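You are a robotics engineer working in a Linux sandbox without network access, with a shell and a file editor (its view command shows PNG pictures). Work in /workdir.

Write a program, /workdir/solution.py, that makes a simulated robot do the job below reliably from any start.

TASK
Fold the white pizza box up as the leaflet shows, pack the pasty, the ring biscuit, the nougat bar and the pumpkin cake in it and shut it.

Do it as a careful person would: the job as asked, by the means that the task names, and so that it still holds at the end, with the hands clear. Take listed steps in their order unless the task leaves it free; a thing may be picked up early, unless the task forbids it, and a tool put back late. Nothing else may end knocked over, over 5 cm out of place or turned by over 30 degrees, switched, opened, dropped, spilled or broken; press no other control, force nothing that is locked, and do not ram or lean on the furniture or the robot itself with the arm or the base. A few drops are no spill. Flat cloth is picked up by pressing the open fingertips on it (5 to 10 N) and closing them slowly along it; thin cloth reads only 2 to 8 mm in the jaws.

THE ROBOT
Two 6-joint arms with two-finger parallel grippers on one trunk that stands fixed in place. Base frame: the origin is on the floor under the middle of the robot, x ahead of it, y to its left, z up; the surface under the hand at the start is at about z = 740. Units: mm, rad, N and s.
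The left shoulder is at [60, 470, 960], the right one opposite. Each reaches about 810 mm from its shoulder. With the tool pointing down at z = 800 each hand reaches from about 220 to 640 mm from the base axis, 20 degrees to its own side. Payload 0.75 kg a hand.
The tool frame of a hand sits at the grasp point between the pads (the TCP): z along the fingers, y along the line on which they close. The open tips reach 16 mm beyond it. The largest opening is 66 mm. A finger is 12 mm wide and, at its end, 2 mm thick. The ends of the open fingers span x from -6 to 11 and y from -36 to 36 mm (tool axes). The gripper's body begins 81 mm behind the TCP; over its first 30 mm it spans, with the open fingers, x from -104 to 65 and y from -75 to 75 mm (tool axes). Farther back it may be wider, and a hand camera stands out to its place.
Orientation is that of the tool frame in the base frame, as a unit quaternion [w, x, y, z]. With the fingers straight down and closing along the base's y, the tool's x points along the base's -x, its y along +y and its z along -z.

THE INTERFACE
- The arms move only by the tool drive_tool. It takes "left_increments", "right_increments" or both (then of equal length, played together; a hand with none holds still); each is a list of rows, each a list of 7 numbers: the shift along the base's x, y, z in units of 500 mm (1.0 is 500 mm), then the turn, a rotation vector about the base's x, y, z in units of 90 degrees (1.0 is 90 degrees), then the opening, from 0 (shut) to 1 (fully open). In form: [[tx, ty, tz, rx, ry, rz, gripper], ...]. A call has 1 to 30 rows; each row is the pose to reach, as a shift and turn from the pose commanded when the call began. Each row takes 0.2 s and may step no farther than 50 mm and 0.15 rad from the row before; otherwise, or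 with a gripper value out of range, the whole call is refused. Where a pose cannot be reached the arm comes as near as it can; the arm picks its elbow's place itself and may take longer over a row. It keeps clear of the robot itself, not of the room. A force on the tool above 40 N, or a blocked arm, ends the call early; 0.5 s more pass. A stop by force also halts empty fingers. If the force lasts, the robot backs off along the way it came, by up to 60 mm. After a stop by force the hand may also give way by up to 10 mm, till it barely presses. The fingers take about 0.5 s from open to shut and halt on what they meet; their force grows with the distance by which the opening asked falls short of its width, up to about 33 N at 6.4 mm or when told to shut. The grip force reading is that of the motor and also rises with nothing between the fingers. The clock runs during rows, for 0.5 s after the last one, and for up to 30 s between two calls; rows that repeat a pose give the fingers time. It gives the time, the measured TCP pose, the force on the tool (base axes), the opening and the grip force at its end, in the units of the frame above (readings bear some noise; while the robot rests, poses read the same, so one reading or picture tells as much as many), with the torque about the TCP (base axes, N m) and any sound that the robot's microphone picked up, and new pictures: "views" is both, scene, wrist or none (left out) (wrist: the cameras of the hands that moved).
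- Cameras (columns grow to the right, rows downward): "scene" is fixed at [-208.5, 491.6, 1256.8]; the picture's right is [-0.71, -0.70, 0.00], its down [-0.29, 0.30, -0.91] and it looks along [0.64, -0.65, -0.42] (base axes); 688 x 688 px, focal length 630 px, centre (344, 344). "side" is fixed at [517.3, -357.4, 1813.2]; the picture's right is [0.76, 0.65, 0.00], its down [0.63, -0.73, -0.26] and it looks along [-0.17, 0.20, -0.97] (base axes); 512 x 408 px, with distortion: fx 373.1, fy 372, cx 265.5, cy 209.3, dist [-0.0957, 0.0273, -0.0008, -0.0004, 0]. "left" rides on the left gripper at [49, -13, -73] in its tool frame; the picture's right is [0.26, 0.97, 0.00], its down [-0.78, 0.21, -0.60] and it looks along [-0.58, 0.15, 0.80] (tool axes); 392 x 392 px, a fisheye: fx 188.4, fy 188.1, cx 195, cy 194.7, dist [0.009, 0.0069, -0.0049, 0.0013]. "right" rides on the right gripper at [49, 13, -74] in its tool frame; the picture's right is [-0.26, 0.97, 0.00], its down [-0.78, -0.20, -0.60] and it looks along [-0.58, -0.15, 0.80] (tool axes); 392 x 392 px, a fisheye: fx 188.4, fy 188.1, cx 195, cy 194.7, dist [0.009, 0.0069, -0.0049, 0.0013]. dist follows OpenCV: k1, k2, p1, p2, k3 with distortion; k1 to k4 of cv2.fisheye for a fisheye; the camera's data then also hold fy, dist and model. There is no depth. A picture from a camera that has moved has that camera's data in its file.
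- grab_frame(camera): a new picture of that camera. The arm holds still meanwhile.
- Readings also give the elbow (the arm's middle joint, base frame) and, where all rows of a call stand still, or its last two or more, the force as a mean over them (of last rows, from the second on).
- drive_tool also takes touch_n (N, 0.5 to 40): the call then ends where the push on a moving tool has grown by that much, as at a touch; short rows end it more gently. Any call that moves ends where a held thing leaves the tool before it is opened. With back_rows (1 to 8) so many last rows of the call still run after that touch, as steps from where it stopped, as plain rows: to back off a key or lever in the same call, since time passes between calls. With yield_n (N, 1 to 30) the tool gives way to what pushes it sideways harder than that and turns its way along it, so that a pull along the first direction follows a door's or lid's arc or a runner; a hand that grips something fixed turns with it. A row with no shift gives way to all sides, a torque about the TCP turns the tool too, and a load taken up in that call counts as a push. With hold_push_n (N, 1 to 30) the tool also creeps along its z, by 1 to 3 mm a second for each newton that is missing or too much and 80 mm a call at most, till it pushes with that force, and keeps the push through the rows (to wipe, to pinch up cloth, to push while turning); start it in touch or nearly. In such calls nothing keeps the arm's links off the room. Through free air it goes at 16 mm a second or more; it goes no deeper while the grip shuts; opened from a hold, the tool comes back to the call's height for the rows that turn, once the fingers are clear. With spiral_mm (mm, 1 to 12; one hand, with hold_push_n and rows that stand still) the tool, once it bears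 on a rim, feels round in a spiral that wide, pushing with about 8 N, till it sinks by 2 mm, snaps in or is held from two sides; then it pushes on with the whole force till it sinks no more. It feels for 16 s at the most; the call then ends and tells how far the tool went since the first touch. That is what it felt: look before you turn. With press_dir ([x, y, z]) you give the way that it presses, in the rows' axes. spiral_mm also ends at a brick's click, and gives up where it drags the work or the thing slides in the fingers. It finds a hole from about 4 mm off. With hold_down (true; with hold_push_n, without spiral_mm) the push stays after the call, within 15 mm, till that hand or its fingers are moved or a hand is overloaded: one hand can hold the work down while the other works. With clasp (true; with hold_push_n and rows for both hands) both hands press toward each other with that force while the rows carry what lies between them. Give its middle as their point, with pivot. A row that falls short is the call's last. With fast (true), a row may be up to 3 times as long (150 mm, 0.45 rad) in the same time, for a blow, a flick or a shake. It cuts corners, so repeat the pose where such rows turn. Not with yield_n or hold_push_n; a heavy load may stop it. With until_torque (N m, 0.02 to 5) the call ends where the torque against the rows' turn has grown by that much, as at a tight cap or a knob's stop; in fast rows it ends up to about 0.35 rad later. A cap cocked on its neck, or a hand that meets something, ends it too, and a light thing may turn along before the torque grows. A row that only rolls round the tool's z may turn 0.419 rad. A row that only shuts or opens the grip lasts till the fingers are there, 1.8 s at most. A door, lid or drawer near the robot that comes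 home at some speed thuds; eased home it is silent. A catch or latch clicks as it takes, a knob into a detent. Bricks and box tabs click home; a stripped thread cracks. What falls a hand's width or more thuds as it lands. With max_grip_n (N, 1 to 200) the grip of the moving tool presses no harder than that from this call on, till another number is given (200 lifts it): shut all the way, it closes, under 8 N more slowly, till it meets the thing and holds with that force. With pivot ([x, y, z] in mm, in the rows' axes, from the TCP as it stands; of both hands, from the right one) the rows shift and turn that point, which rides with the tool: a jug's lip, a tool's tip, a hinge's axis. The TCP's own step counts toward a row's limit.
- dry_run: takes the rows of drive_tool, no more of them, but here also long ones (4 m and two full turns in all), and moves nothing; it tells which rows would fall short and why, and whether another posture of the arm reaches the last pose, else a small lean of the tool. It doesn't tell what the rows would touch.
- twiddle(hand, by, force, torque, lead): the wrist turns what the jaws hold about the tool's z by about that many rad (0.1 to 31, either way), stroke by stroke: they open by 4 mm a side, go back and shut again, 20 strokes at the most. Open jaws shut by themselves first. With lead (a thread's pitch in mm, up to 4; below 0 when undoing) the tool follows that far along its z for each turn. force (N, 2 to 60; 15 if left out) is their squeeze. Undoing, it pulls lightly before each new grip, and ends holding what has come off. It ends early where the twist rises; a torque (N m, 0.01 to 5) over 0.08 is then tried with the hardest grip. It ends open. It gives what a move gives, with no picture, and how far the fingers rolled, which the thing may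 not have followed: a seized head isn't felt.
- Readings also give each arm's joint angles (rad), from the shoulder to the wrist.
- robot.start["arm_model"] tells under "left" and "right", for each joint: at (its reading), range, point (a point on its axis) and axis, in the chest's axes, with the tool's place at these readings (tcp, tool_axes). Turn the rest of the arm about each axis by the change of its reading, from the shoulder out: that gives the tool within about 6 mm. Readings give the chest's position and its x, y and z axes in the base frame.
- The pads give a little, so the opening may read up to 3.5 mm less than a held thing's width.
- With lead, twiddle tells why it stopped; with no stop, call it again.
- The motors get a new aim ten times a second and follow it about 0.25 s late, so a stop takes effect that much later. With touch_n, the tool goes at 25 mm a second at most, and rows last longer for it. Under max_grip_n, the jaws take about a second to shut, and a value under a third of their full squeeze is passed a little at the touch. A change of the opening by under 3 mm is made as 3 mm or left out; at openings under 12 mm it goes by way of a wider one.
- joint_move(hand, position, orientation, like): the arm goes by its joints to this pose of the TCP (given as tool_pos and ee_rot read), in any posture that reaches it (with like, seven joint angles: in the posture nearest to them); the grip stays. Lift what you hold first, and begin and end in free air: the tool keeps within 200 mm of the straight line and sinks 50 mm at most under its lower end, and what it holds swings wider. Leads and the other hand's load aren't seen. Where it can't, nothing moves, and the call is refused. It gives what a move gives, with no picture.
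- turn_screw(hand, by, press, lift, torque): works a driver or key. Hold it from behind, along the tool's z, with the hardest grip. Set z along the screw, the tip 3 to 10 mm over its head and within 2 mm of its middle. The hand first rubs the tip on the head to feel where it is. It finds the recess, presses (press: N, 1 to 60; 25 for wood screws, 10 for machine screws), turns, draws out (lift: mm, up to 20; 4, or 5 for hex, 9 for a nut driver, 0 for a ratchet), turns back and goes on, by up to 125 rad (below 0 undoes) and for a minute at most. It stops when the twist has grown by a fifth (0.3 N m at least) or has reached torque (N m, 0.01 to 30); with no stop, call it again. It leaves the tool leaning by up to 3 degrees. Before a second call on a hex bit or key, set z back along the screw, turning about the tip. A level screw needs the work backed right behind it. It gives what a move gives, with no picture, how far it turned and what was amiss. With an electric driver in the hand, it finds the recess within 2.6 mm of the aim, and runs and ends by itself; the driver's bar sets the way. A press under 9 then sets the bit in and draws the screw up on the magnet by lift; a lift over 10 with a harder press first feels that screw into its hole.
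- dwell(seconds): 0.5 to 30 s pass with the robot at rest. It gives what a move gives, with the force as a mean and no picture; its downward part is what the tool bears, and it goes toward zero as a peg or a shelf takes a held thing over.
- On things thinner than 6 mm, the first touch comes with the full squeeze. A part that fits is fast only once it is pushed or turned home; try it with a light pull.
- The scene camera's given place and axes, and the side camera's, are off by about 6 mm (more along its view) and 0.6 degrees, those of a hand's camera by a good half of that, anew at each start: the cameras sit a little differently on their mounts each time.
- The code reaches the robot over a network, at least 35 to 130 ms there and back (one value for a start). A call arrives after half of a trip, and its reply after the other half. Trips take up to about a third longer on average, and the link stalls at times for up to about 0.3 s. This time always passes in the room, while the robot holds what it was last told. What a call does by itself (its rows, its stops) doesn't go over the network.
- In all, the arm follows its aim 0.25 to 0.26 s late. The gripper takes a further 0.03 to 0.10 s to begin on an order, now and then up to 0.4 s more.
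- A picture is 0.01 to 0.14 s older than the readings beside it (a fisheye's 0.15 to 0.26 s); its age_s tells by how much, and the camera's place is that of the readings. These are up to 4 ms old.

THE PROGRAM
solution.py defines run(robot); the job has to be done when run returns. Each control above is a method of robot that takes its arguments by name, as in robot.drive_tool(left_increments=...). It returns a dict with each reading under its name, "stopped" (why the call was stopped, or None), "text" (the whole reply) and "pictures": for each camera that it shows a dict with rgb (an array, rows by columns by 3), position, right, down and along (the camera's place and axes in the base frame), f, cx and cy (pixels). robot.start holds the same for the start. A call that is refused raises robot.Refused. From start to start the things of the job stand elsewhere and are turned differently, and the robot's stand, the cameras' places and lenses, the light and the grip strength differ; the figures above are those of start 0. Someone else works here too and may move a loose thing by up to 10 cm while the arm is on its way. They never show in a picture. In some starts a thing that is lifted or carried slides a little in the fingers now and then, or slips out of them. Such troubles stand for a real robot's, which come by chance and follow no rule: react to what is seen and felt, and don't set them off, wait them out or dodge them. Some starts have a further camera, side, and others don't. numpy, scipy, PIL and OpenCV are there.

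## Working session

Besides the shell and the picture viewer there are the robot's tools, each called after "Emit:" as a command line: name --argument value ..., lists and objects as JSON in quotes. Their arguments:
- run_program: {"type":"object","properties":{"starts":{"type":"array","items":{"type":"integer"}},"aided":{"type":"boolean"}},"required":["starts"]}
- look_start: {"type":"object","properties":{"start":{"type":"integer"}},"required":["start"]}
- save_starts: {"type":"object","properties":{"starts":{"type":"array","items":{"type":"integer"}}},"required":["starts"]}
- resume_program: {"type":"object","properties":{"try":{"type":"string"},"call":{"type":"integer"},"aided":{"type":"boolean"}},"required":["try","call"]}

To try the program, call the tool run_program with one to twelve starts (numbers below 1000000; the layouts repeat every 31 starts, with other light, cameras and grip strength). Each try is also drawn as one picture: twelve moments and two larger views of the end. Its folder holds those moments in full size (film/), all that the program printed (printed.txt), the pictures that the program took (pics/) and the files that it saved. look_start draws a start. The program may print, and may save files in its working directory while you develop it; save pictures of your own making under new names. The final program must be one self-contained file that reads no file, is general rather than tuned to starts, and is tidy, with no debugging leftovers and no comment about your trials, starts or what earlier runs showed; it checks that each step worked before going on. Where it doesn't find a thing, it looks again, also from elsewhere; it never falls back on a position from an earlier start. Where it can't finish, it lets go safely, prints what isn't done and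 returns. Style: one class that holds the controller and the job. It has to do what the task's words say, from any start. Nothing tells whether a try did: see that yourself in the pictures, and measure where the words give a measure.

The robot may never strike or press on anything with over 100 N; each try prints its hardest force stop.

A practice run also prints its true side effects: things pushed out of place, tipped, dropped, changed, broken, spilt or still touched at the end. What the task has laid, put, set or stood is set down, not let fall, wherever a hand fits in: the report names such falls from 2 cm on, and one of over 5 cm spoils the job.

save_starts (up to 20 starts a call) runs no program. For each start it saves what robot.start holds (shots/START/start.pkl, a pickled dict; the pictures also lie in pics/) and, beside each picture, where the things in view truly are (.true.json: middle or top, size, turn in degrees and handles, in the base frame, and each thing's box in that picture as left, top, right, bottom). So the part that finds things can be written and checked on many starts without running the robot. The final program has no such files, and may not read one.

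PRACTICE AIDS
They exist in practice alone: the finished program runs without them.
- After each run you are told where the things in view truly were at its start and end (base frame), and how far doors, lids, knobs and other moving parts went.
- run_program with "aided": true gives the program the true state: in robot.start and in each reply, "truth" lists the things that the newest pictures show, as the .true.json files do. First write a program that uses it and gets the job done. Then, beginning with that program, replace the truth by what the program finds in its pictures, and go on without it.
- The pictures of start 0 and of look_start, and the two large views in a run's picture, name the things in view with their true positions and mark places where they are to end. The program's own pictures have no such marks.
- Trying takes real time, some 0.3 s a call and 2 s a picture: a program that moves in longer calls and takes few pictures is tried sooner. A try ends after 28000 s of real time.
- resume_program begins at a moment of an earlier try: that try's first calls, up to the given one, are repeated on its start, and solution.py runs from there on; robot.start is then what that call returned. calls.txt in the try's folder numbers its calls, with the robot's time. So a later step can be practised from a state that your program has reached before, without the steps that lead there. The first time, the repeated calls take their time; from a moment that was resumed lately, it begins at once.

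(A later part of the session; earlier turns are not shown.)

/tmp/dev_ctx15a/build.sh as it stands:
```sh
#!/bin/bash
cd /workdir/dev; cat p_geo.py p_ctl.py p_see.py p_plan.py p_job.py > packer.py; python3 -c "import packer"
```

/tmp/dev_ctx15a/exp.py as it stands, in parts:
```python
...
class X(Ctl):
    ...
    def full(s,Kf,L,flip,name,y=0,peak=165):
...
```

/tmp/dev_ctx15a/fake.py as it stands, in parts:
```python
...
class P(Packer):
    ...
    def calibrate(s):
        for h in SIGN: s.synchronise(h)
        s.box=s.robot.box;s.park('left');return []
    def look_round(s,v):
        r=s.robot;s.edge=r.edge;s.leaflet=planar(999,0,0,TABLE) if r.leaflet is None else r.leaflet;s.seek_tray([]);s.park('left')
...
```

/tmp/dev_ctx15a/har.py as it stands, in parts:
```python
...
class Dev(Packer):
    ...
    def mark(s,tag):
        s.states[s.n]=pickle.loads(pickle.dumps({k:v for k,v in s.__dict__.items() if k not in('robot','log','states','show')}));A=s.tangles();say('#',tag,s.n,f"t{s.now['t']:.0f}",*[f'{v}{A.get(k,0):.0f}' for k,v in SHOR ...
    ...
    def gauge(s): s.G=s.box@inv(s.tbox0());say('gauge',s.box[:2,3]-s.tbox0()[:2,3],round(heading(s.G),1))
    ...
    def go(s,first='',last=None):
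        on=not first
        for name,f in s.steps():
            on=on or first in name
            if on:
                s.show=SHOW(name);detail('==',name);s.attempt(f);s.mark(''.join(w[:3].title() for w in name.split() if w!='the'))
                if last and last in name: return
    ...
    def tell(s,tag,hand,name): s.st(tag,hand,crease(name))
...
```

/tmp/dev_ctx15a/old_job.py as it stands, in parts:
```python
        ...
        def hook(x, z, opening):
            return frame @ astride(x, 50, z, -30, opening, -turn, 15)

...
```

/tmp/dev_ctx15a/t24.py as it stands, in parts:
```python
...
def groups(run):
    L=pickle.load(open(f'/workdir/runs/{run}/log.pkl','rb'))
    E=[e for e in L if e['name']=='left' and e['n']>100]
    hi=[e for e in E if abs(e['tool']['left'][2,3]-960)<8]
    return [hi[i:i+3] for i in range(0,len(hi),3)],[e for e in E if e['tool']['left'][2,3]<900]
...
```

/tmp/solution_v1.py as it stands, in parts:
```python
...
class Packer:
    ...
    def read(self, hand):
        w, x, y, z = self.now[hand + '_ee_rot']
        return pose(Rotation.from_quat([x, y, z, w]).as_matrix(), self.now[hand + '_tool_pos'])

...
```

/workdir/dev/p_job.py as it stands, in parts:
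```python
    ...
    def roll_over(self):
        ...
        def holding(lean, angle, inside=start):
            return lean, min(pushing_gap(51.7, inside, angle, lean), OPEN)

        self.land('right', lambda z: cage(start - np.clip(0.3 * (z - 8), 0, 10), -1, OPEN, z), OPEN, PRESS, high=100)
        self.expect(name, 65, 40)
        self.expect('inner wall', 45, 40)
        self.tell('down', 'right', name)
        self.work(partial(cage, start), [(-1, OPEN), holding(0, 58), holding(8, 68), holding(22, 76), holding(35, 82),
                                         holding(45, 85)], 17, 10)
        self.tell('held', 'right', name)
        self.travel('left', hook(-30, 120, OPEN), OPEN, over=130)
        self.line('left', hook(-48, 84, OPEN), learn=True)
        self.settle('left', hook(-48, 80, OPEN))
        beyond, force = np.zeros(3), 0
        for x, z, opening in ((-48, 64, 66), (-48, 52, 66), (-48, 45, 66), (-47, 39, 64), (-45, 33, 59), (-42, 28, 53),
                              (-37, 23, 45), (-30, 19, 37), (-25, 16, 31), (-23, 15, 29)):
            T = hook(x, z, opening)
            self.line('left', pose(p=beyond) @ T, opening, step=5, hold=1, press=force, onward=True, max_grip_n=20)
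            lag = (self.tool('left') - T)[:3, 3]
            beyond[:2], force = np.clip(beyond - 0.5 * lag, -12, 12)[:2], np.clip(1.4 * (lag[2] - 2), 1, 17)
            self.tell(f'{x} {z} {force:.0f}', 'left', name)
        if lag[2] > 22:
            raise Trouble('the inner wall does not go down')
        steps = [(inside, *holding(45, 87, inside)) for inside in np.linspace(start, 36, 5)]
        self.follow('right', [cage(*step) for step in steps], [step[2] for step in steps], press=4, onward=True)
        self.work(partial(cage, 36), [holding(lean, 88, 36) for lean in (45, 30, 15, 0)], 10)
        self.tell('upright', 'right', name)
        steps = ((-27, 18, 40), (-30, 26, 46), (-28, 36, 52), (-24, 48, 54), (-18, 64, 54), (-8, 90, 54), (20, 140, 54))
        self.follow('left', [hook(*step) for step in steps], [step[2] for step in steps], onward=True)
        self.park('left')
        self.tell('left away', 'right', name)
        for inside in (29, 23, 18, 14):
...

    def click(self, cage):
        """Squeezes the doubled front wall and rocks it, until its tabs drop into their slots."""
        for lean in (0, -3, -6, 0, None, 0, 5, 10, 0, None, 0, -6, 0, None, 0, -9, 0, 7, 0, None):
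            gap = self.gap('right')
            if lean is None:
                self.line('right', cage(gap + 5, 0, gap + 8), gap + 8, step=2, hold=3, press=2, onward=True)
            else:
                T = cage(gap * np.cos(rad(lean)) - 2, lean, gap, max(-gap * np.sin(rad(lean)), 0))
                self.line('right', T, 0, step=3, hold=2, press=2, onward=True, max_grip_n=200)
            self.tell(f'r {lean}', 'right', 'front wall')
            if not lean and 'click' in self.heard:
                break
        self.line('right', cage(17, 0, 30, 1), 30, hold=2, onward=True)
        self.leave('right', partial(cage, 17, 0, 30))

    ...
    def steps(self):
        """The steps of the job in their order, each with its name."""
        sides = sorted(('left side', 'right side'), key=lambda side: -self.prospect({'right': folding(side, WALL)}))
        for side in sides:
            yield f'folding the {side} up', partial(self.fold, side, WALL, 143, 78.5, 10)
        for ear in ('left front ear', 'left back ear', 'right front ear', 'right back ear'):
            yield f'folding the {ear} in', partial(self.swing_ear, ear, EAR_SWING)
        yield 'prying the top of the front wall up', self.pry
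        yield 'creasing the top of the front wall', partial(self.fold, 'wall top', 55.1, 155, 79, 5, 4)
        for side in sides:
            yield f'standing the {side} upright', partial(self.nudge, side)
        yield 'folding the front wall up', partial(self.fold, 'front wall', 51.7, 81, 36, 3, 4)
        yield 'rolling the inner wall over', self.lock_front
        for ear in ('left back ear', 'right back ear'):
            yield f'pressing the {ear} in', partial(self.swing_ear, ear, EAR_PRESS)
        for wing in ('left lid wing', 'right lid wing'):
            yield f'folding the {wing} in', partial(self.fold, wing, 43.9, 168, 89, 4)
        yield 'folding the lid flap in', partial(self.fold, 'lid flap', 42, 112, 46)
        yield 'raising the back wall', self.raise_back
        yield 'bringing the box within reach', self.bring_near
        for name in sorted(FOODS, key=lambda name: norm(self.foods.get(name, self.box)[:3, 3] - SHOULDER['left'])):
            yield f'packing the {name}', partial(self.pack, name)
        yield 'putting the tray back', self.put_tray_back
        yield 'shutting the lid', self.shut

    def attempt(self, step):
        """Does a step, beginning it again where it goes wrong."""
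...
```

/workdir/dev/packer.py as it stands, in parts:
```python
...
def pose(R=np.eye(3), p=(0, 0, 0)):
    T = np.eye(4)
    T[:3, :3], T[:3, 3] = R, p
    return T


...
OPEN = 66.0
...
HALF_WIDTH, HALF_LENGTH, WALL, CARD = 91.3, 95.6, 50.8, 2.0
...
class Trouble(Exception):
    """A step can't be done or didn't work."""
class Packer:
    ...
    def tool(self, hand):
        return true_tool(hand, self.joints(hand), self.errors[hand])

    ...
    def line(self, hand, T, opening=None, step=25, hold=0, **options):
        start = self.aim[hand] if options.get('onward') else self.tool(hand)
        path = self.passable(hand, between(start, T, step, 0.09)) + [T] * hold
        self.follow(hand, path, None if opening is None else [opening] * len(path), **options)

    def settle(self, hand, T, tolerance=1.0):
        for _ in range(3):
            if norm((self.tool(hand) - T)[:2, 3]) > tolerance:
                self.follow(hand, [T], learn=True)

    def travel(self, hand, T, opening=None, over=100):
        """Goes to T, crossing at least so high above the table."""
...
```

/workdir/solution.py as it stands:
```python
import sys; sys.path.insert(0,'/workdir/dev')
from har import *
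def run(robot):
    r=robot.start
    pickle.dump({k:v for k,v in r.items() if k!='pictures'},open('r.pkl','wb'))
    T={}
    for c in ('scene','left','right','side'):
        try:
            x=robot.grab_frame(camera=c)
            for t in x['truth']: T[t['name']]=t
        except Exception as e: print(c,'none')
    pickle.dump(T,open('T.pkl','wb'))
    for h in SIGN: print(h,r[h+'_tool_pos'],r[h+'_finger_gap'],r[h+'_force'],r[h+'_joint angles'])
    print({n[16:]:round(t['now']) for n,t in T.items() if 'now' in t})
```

View /tmp/a.png

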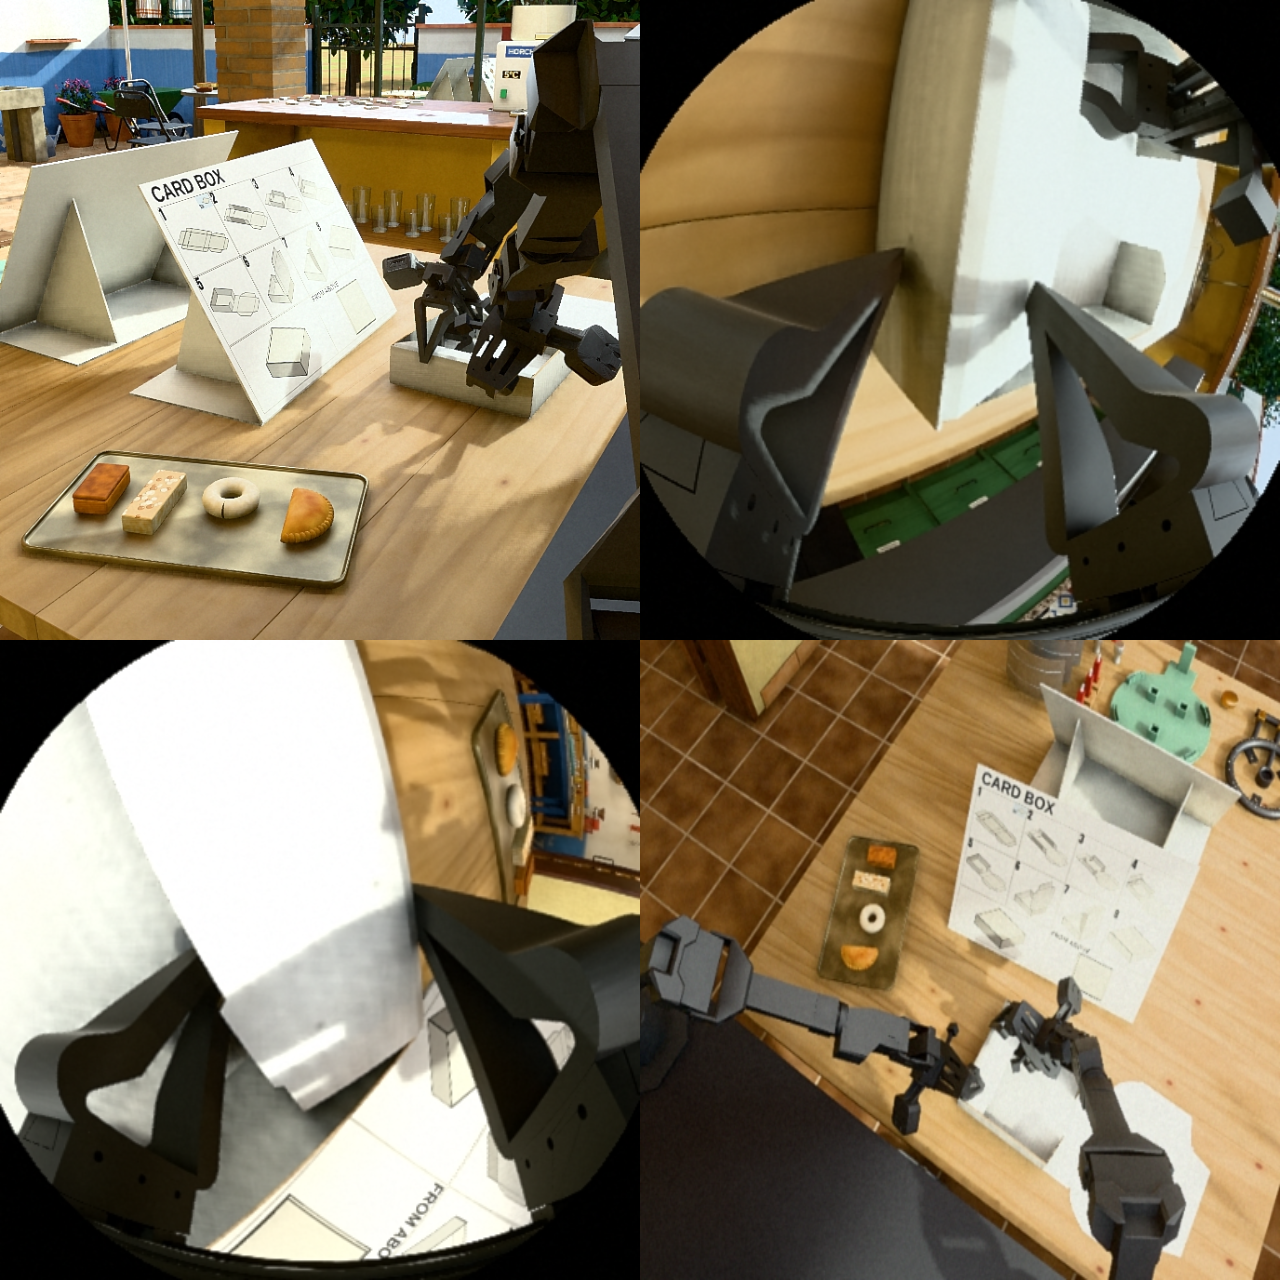

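```bash
cd /workdir; cp /tmp/solution_v1.py solution.py; python - <<'E'
import re,glob
for f in sorted(glob.glob('runs/09[5-9]_*/full.txt')):
    t=open(f).read()
    if '== rolling' not in t: continue
    def g(tag,keys):
        m=re.search(r'# '+tag+r'.*',t)
        return [int(re.search(k+r'(-?\d+)',m[0][len(tag)+2:])[1]) for k in keys] if m else None
    r=t[t.index('== rolling'):];r=r[:r.index('==',5)] if '==' in r[5:] else r
    d=re.search(r'\ndown.*Ls(\d+).* Rs(\d+)',r);h=re.findall(r'\n-48 52.*Lf(\d+).* Rf(\d+)',r)
    F=re.findall(r'\n(-\d+) \d+ (\d+) \[',r)
    sw=[len(re.findall(r'\nswept',t[t.index('== folding the %s side'%s):].split('\n# ')[0])) for s in('left','right')]
    est=[re.findall(k+r'(\d+)>(\d+)',t[t.index('== folding the %s side'%s):].split('\n# ')[0])[-1] for s,k in(('left','Ls'),('right','Rs'))]
    print(f[5:-9],sw,est,'down',d and d.groups(),'ears',h,'maxF',max([int(x[1]) for x in F] or [0]),'click n',len(re.findall(r'\nr ',r)))
E
grep -A22 "== folding the right side" runs/099_start357/full.txt | cut -c1-150
```

```text
097_start310 [1, 2] [('84', '83'), ('83', '81')] down ('84', '83') ears [('96', '97')] maxF 5 click n 6
097_start312 [2, 1] [('83', '83'), ('82', '80')] down ('84', '83') ears [('96', '98')] maxF 7 click n 5
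097_start313 [1, 1] [('80', '78'), ('82', '80')] down ('80', '82') ears [('105', '100')] maxF 17 click n 5
097_start319 [1, 2] [('81', '79'), ('79', '78')] down ('81', '80') ears [('105', '108')] maxF 13 click n 5
097_start320 [1, 3] [('82', '81'), ('80', '80')] down ('82', '80') ears [('96', '101')] maxF 7 click n 10
097_start323 [2, 1] [('84', '83'), ('81', '80')] down ('84', '82') ears [('88', '90'), ('91', '97'), ('89', '96')] maxF 17 click n 40
097_start334 [2, 1] [('84', '82'), ('82', '81')] down ('84', '82') ears [('98', '103')] maxF 11 click n 5
098_start353 [1, 1] [('82', '80'), ('81', '80')] down ('82', '81') ears [('102', '104')] maxF 10 click n 5
098_start355 [2, 2] [('80', '78'), ('79', '77')] down ('80', '79') ears [('105', '107')] maxF 17 click n 5
098_start356 [2, 1] [('84', '83'), ('82', '80')] down ('83', '82') ears [('99', '102')] maxF 10 click n 10
098_start357 [1, 2] [('81', '79'), ('83', '82')] down ('81', '83') ears [('104', '101')] maxF 10 click n 10
098_start359 [1, 1] [('83', '84'), ('81', '79')] down ('83', '82') ears [('98', '101')] maxF 12 click n 5
098_start360 [1, 2] [('83', '80'), ('81', '80')] down ('82', '82') ears [('103', '104')] maxF 12 click n 10
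098_start361 [1, 1] [('82', '83'), ('82', '81')] down ('82', '82') ears [('92', '93')] maxF 11 click n 5
098_start362 [1, 1] [('82', '80'), ('81', '79')] down ('82', '81') ears [('99', '100')] maxF 10 click n 10
098_start364 [2, 1] [('81', '79'), ('80', '79')] down ('81', '81') ears [('103', '104'), ('106', '110')] maxF 17 click n 10
099_start345 [2, 2] [('85', '83'), ('83', '82')] down ('85', '84') ears [('97', '100')] maxF 9 click n 10
099_start347 [2, 2] [('84', '83'), ('83', '82')] down ('84', '84') ears [('98', '99')] maxF 9 click n 1
099_start357 [2, 1] [('81', '79'), ('80', '79')] down ('80', '81') ears [('109', '108')] maxF 12 click n 4
099_start361 [2, 2] [('84', '85'), ('83', '80')] down ('82', '83') ears [('99', '99')] maxF 8 click n 10
099_start366 [1, 3] [('83', '82'), ('85', '84')] down ('83', '84') ears [('101', '99')] maxF 8 click n 5
099_start377 [2, 1] [('81', '79'), ('80', '79')] down ('81', '81') ears [('100', '102')] maxF 10 click n 10
099_start379 [1, 1] [('82', '80'), ('82', '81')] down ('82', '82') ears [('105', '104')] maxF 11 click n 10
099_start380 [2, 2] [('85', '83'), ('80', '78')] down ('84', '80') ears [('100', '109')] maxF 12 click n 5
099_start398 [2, 1] [('85', '83'), ('82', '81')] down ('84', '83') ears [('96', '100')] maxF 10 click n 5
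099_start399 [2, 1] [('84', '82'), ('81', '80')] down ('83', '81') ears [('98', '103')] maxF 12 click n 10
099_start400 [1, 2] [('82', '81'), ('81', '79')] down ('81', '81') ears [('100', '101')] maxF 9 click n 5
099_start401 [2, 1] [('84', '83'), ('80', '81')] down ('83', '81') ears [('99', '105')] maxF 14 click n 10
== folding the right side up
loc 120 [ 0.4  0.3 -0. ] 0.93
move [ 378. -178.] -6 [ 400. -196.] 5 left side
check 122 right 74 1.00
loc 131 [ 0.4  0.  -0. ] 0.97
check 133 right 106 1.00
down 11.2 rest 0 [-12.7  -1.2   2. ] [53.2 -0.7 -0.4] g 66.0 1.1 F [ 6.  5. 12.] Ls81 Rs0 Lf-1 Rf0 Lb-1 Rb0 box [ 399.7 -197.4] 5
close 62.0 [-12.7  -0.8   1.9] [50.  -0.3 -0.1] g 62.7 10.1 F [-4. -1. 21.] Ls81 Rs0 Lf-1 Rf0 Lb-1 Rb0 box [ 398.7 -197.7] 5
roll 12 62.4 [-11.9  -1.1   2.2] [44.2 -0.9 13.9] g 57.3 0.1 F [ 1.  1. 16.] Ls81 Rs1 Lf-1 Rf0 Lb-1 Rb0 box [ 397.9 -198. ] 5
loc 146 [0.  1.1 0. ] 0.95 Rs1>3
check 148 right 101 1.00
down 11.3 rest 3 [-12.   -0.2   2. ] [54.   0.1 -0.5] g 66.0 0.1 F [ 6.  7. 14.] Ls81 Rs1 Lf-1 Rf0 Lb-1 Rb0 box [ 397.9 -198.1] 5
close 61.6 [-11.8   0.1   1.7] [50.1  0.4 -0.4] g 61.9 9.4 F [-4. -3. 24.] Ls81 Rs1 Lf-1 Rf0 Lb-1 Rb0 box [ 396.7 -198.4] 5
roll 12 61.6 [-11.8   0.4   2. ] [47.8  0.7 14.7] g 61.0 9.3 F [-4. -3. 22.] Ls81 Rs19 Lf-1 Rf0 Lb-1 Rb0 box [ 396.8 -198.2] 5
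roll 48 57.0 [-9.5  0.5  3.1] [26.   0.5 43. ] g 53.4 4.5 F [-6. -5. 24.] Ls81 Rs61 Lf-1 Rf0 Lb-1 Rb0 box [ 396.9 -198.2] 5
loc 162 [ 0.   0.2 -0.1] 1.00 Rs27>27
check 164 right 99 1.00
down 16.9 rest 27 [-18.   -0.5   1.9] [47.9  0.1 -0.4] g 66.0 0.1 F [ 5.  7. 11.] Ls81 Rs27 Lf-1 Rf0 Lb-1 Rb0 box [ 397.9 -198.1] 5
close 58.8 [-18.   -0.2   1.9] [42.8  0.3  0.1] g 60.8 5.6 F [-2. -0. 18.] Ls80 Rs27 Lf-1 Rf0 Lb-1 Rb0 box [ 396.9 -199.1] 5
roll 48 47.2 [-17.6  -0.7   2.8] [10.5 -0.8 34. ] g 42.0 0.0 F [ 1.  1. 18.] Ls80 Rs97 Lf-1 Rf0 Lb-1 Rb0 box [ 396.9 -199.1] 5
loc 174 [-0.2  0.1 -0.1] 0.99 Rs50>50
check 176 right 101 1.00
down 29.3 rest 50 [-30.5   0.4   1.9] [35.5  0.9 -0.5] g 66.0 0.4 F [ 4.  6. 11.] Ls80 Rs50 Lf-1 Rf0 Lb-1 Rb0 box [ 396.4 -199.2] 5
```

```bash
cd /workdir/dev; grep -A16 "^held" ../runs/098_start355/full.txt | cut -c1-150 | head -14;  grep -A14 "^held" ../runs/098_start364/full.txt | cut -c1-150 | head -32; python - <<'E'
s=open('p_job.py').read()
a=s.index("        self.travel('left', hook(-30, 120, OPEN), OPEN, over=130)");b=s.index("        steps = [(inside, *holding(45, 87, inside))")
s=s[:a]+"        self.hook_down(hook)\n"+s[b:]
s=s.replace('''    def click(self, cage):''','''    def hook_down(self, hook):
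        """A left fingertip presses the inner wall down and follows it round, but only as far as it has given way."""
        self.travel('left', hook(-30, 120, OPEN), OPEN, over=130)
        self.line('left', hook(-48, 84, OPEN), learn=True)
        self.settle('left', hook(-48, 80, OPEN))
        beyond, force = np.zeros(3), 0
        for x, z, opening in ((-48, 64, 66), (-48, 52, 66), (-48, 45, 66), (-47, 39, 64), (-45, 33, 59), (-42, 28, 53),
                              (-37, 23, 45), (-30, 19, 37), (-25, 16, 31), (-23, 15, 29)):
            T = hook(x, z, opening)
            for more in (0, 3, 6, 9, 12):
                self.line('left', pose(p=beyond) @ T, opening, step=5, hold=1, press=force + more, onward=True,
                          max_grip_n=20)
                lag = (self.tool('left') - T)[:3, 3]
                beyond[:2], force = np.clip(beyond - 0.5 * lag, -12, 12)[:2], np.clip(1.4 * (lag[2] - 2), 1, 14)
                self.tell(f'{x} {z} {force + more:.0f}', 'left', 'front wall')
                if lag[2] < 10:
                    break
            if lag[2] > 14:
                raise Trouble('the inner wall does not go down')

    def click(self, cage):''')
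s=s.replace("partial(self.fold, side, WALL, 143, 78.5, 10)","partial(self.fold, side, WALL, 146, 82, 10)")
open('p_job.py','w').write(s)
E
sh build.sh; cat > /workdir/solution.py <<'E'
import sys; sys.path.insert(0,'/workdir/dev')
from har import *
class Slack(Dev):
    def fold(s,name,length,peak,least,*a):
        if 'side' in name: peak,least=139,74
        return super().fold(name,length,peak,least,*a)
@main
def run(robot):
    c=Slack(robot); c.attempt(lambda: c.look_round(c.calibrate())); c.gauge(); c.mark('cal'); c.go(last='rolling')
E
python fake.py 0 7 2>&1 | tail -3
```

```text
held [-29.4 -46.2   2.8] [ 11.5 -46.4  43.5] g 57.6 0.2 F [ 2. -0. 21.] Ls80 Rs80 Lf101 Rf102 F87 A68 B-0 box [ 400.7 -187.7] -2
-48 64 4 [-45.7  48.3  69.1] [11.3 39.8 36.8] g 66.0 0.0 F [-2.  3.  3.] Ls82 Rs81 Lf104 Rf105 F88 A72 B1 box [ 400.5 -187.7] -2
-48 52 1 [-44.7  49.3  50.8] [12.3 41.4 18.6] g 66.0 0.1 F [ 1. -2.  4.] Ls90 Rs90 Lf105 Rf107 F88 A90 B4 box [ 400.5 -187.7] -2
-48 45 5 [-46.5  47.5  50.5] [10.4 38.7 18.2] g 66.0 0.2 F [-4.  6.  5.] Ls90 Rs90 Lf106 Rf108 F88 A91 B4 box [ 400.5 -187.7] -2
-47 39 6 [-46.2  47.5  46.3] [10.5 39.  13.8] g 66.0 0.0 F [-1.  2. 10.] Ls92 Rs92 Lf105 Rf107 F88 A93 B7 box [ 400.5 -187.7] -2
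-45 33 13 [-45.7  47.5  45.4] [ 5.6 40.  15.2] g 60.0 2.0 F [ 0. -0. 14.] Ls92 Rs92 Lf105 Rf107 F88 A91 B10 box [ 400.5 -187.7] -2
-42 28 17 [-44.8  47.4  44.5] [ 2.3 40.3 16.2] g 55.5 10.0 F [ 3. -7. 20.] Ls92 Rs92 Lf104 Rf106 F88 A88 B15 box [ 400.5 -187.7] -2
-37 23 11 [-38.1  47.5  34.6] [ 3.5 42.4 10. ] g 48.6 8.4 F [  7. -17.  13.] Ls86 Rs92 Lf94 Rf104 F91 A50 B72 box [ 398.9 -186.4] -2
STOP 513 row 2 (left hand): slip
-30 19 1 [-24.6  50.6  18.7] [ 7.8 46.8  0.8] g 37.2 0.1 F [-1.  1.  8.] Ls88 Rs88 Lf90 Rf90 F88 A80 B73 box [ 398.  -184.8] -3
-25 16 1 [-25.7  48.4  15.5] [ 1.4 45.2  0.4] g 31.2 0.2 F [-5.  7.  5.] Ls89 Rs89 Lf90 Rf90 F89 A87 B65 box [ 397.9 -185.2] -3
-23 15 1 [-23.6  47.7  14.6] [ 1.4 44.8  0.7] g 28.8 2.8 F [-2.  2.  6.] Ls89 Rs89 Lf90 Rf90 F89 A89 B67 box [ 398.1 -185.2] -3
upright [-28.6 -46.3   1.9] [  9.8 -44.9   2. ] g 38.4 0.1 F [-5. -2. 16.] Ls89 Rs89 Lf90 Rf90 F89 A89 B67 box [ 396.2 -187.7] -4
left away [-28.7 -46.    2. ] [  7.2 -44.5   1.8] g 36.0 0.6 F [-3. -1. 20.] Ls89 Rs89 Lf90 Rf90 F88 A87 B67 box [ 396.5 -187.4] -4
held [-27.8 -45.    3.7] [ 12.  -45.   43.3] g 56.1 0.1 F [ 5.  3. 17.] Ls81 Rs81 Lf101 Rf100 F86 A71 B0 box [ 403.3 -214.6] 0
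-48 64 3 [-49.7  49.6  68.9] [ 7.2 41.1 36.5] g 66.0 0.1 F [0. 1. 4.] Ls82 Rs82 Lf103 Rf102 F86 A74 B2 box [ 403.1 -214.9] 0
-48 52 1 [-47.   52.   49.2] [10.3 44.  17.6] g 66.0 0.0 F [-0. -1.  4.] Ls90 Rs90 Lf103 Rf104 F86 A92 B4 box [ 403.1 -214.9] 0
-48 45 1 [-49.   50.6  47. ] [ 8.  42.  14.9] g 66.0 0.1 F [-5.  7.  4.] Ls91 Rs91 Lf105 Rf106 F88 A94 B4 box [ 403.1 -214.9] 0
-47 39 4 [-50.1  49.9  44.9] [ 6.6 41.3 12.3] g 66.0 0.0 F [-1.  1.  8.] Ls92 Rs92 Lf105 Rf106 F88 A94 B6 box [ 402.9 -214.9] 0
-45 33 10 [-48.8  50.2  43.4] [ 2.7 42.6 13.1] g 60.2 3.7 F [ 1. -6. 12.] Ls92 Rs92 Lf104 Rf105 F88 A90 B12 box [ 402.7 -214.9] 0
-42 28 14 [-45.4  49.8  41.4] [ 1.  43.1 13.8] g 54.4 8.8 F [ 0. -7. 14.] Ls92 Rs92 Lf103 Rf104 F87 A84 B23 box [ 402.5 -214.7] 0
-37 23 6 [-37.2  49.5  30.5] [ 4.  44.6  6.6] g 47.9 6.3 F [  5. -14.   8.] Ls92 Rs92 Lf101 Rf102 F91 A44 B83 box [ 400.9 -213.7] 0
-30 19 8 [-33.5  49.   27.3] [ 0.5 44.7  7.8] g 39.4 11.9 F [ 0. -5.  8.] Ls92 Rs92 Lf99 Rf99 F91 A37 B97 box [ 400.3 -213.3] -1
-25 16 7 [-28.4  48.9  23.7] [ 0.3 44.9  7.3] g 33.3 10.0 F [  4. -10.   9.] Ls92 Rs92 Lf96 Rf96 F91 A35 B108 box [ 400.3 -213.3] -1
-23 15 7 [-27.5  48.9  23. ] [ 0.3 45.   7. ] g 32.3 14.6 F [  4. -13.   7.] Ls92 Rs92 Lf96 Rf96 F91 A40 B105 box [ 400.3 -213.3] -1
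STOP 542 row 6 (left hand): slip
upright [-32.9 -44.9   2.7] [  5.8 -42.8   3. ] g 38.8 0.1 F [-6. -1. 17.] Ls89 Rs89 Lf90 Rf90 F88 A87 B68 box [ 394.2 -210.6] -3
left away [-32.8 -44.9   2.5] [  2.8 -42.9   2.5] g 35.7 0.0 F [-4.  0. 20.] Ls89 Rs89 Lf90 Rf90 F88 A84 B64 box [ 395.  -210.6] -3
STOP 548 row 3 (right hand): slip
--
held [-29.4 -42.1   4.2] [  8.5 -42.5  43.2] g 54.4 8.5 F [ 1.  9. 19.] Ls87 Rs87 Lf94 Rf94 F91 A69 B52 box [ 393.2 -219.6] 1
-48 64 17 [-62.5  48.7  86.8] [-6.5 37.6 53.6] g 66.0 0.0 F [-6. 13. 19.] Ls88 Rs88 Lf94 Rf94 F91 A72 B49 box [ 395.6 -223.2] 2
STOP 572 row 4 (left hand): F at 47 N 
again 572 the left hand was held up
poor 0.37
loc 591 [ 0.6  0.1 -0.1] 0.86 Ls81>81 Rs81>79 Lf83>65 Lb86>91 Rf87>87 Rb81>86 A63>75 F42>40 B44>28
check 593 right 97 0.88
down [-27.1 -46.    2.8] [ 37.2 -46.    1.6] g 64.3 0.1 F [10.  9. 16.] Ls81 Rs81 Lf83 Rf87 F42 A63 B44 box [ 406.5 -202.2] 1
held [-27.7 -46.7   3.2] [ 12.  -46.9  42.8] g 56.1 0.1 F [ 4.  0. 19.] Ls83 Rs82 Lf106 Rf110 F86 A51 B42 box [ 406.1 -202.4] 1
-48 64 1 [-47.   45.8  67. ] [10.1 37.3 34.9] g 66.0 0.0 F [-2.  3.  2.] Ls83 Rs82 Lf106 Rf110 F87 A51 B41 box [ 405.9 -202.2] 1
-48 52 4 [-47.7  47.1  56.6] [ 9.4 38.4 24.8] g 66.0 0.1 F [ 1. -1.  3.] Ls83 Rs82 Lf106 Rf110 F87 A51 B41 box [ 405.9 -202.2] 1
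-48 45 7 [-47.8  48.   52.4] [ 8.8 39.4 19.5] g 66.0 0.0 F [ 2. -4.  6.] Ls84 Rs84 Lf106 Rf110 F88 A48 B48 box [ 405.9 -202.2] 1
-47 39 8 [-49.1  48.   48.4] [ 7.2 39.7 15. ] g 66.0 0.1 F [ 3. -5. 10.] Ls85 Rs86 Lf109 Rf113 F90 A39 B60 box [ 405.9 -202.2] 1
-45 33 1 [-38.8  49.9  27.8] [11.7 42.4 -0. ] g 58.1 0.0 F [-4.  3. 14.] Ls87 Rs87 Lf90 Rf90 F88 A66 B64 box [ 405.9 -202.2] 1
-42 28 1 [-39.9  46.   29.1] [ 6.4 39.1  3.4] g 53.4 0.5 F [-2.  5.  2.] Ls87 Rs87 Lf90 Rf90 F88 A68 B59 box [ 405.9 -202.2] 1
-37 23 1 [-35.7  46.1  24.3] [ 2.8 40.4  2.6] g 44.5 0.4 F [ 1. -2.  2.] Ls87 Rs87 Lf89 Rf89 F88 A71 B65 box [ 405.9 -202.2] 1
7 in4 tray1 fo >380,-268,-13 fo >400,-268,5 pr >390,-268,-10 lo >400,-220,0 fo >430,-172,-25 fo >400,-196,5 br >350,-76,15 pa T112 pu T113 OK 45s
```

```bash
cd /workdir/dev; sed -i 's/                if lag\[2\] < 10:/                if not 10 < lag[2] < 19:/' p_job.py; sh build.sh; grep -n "not 10 <" packer.py; python -c "import har"
```

```text
1636:                if not 10 < lag[2] < 19:
```

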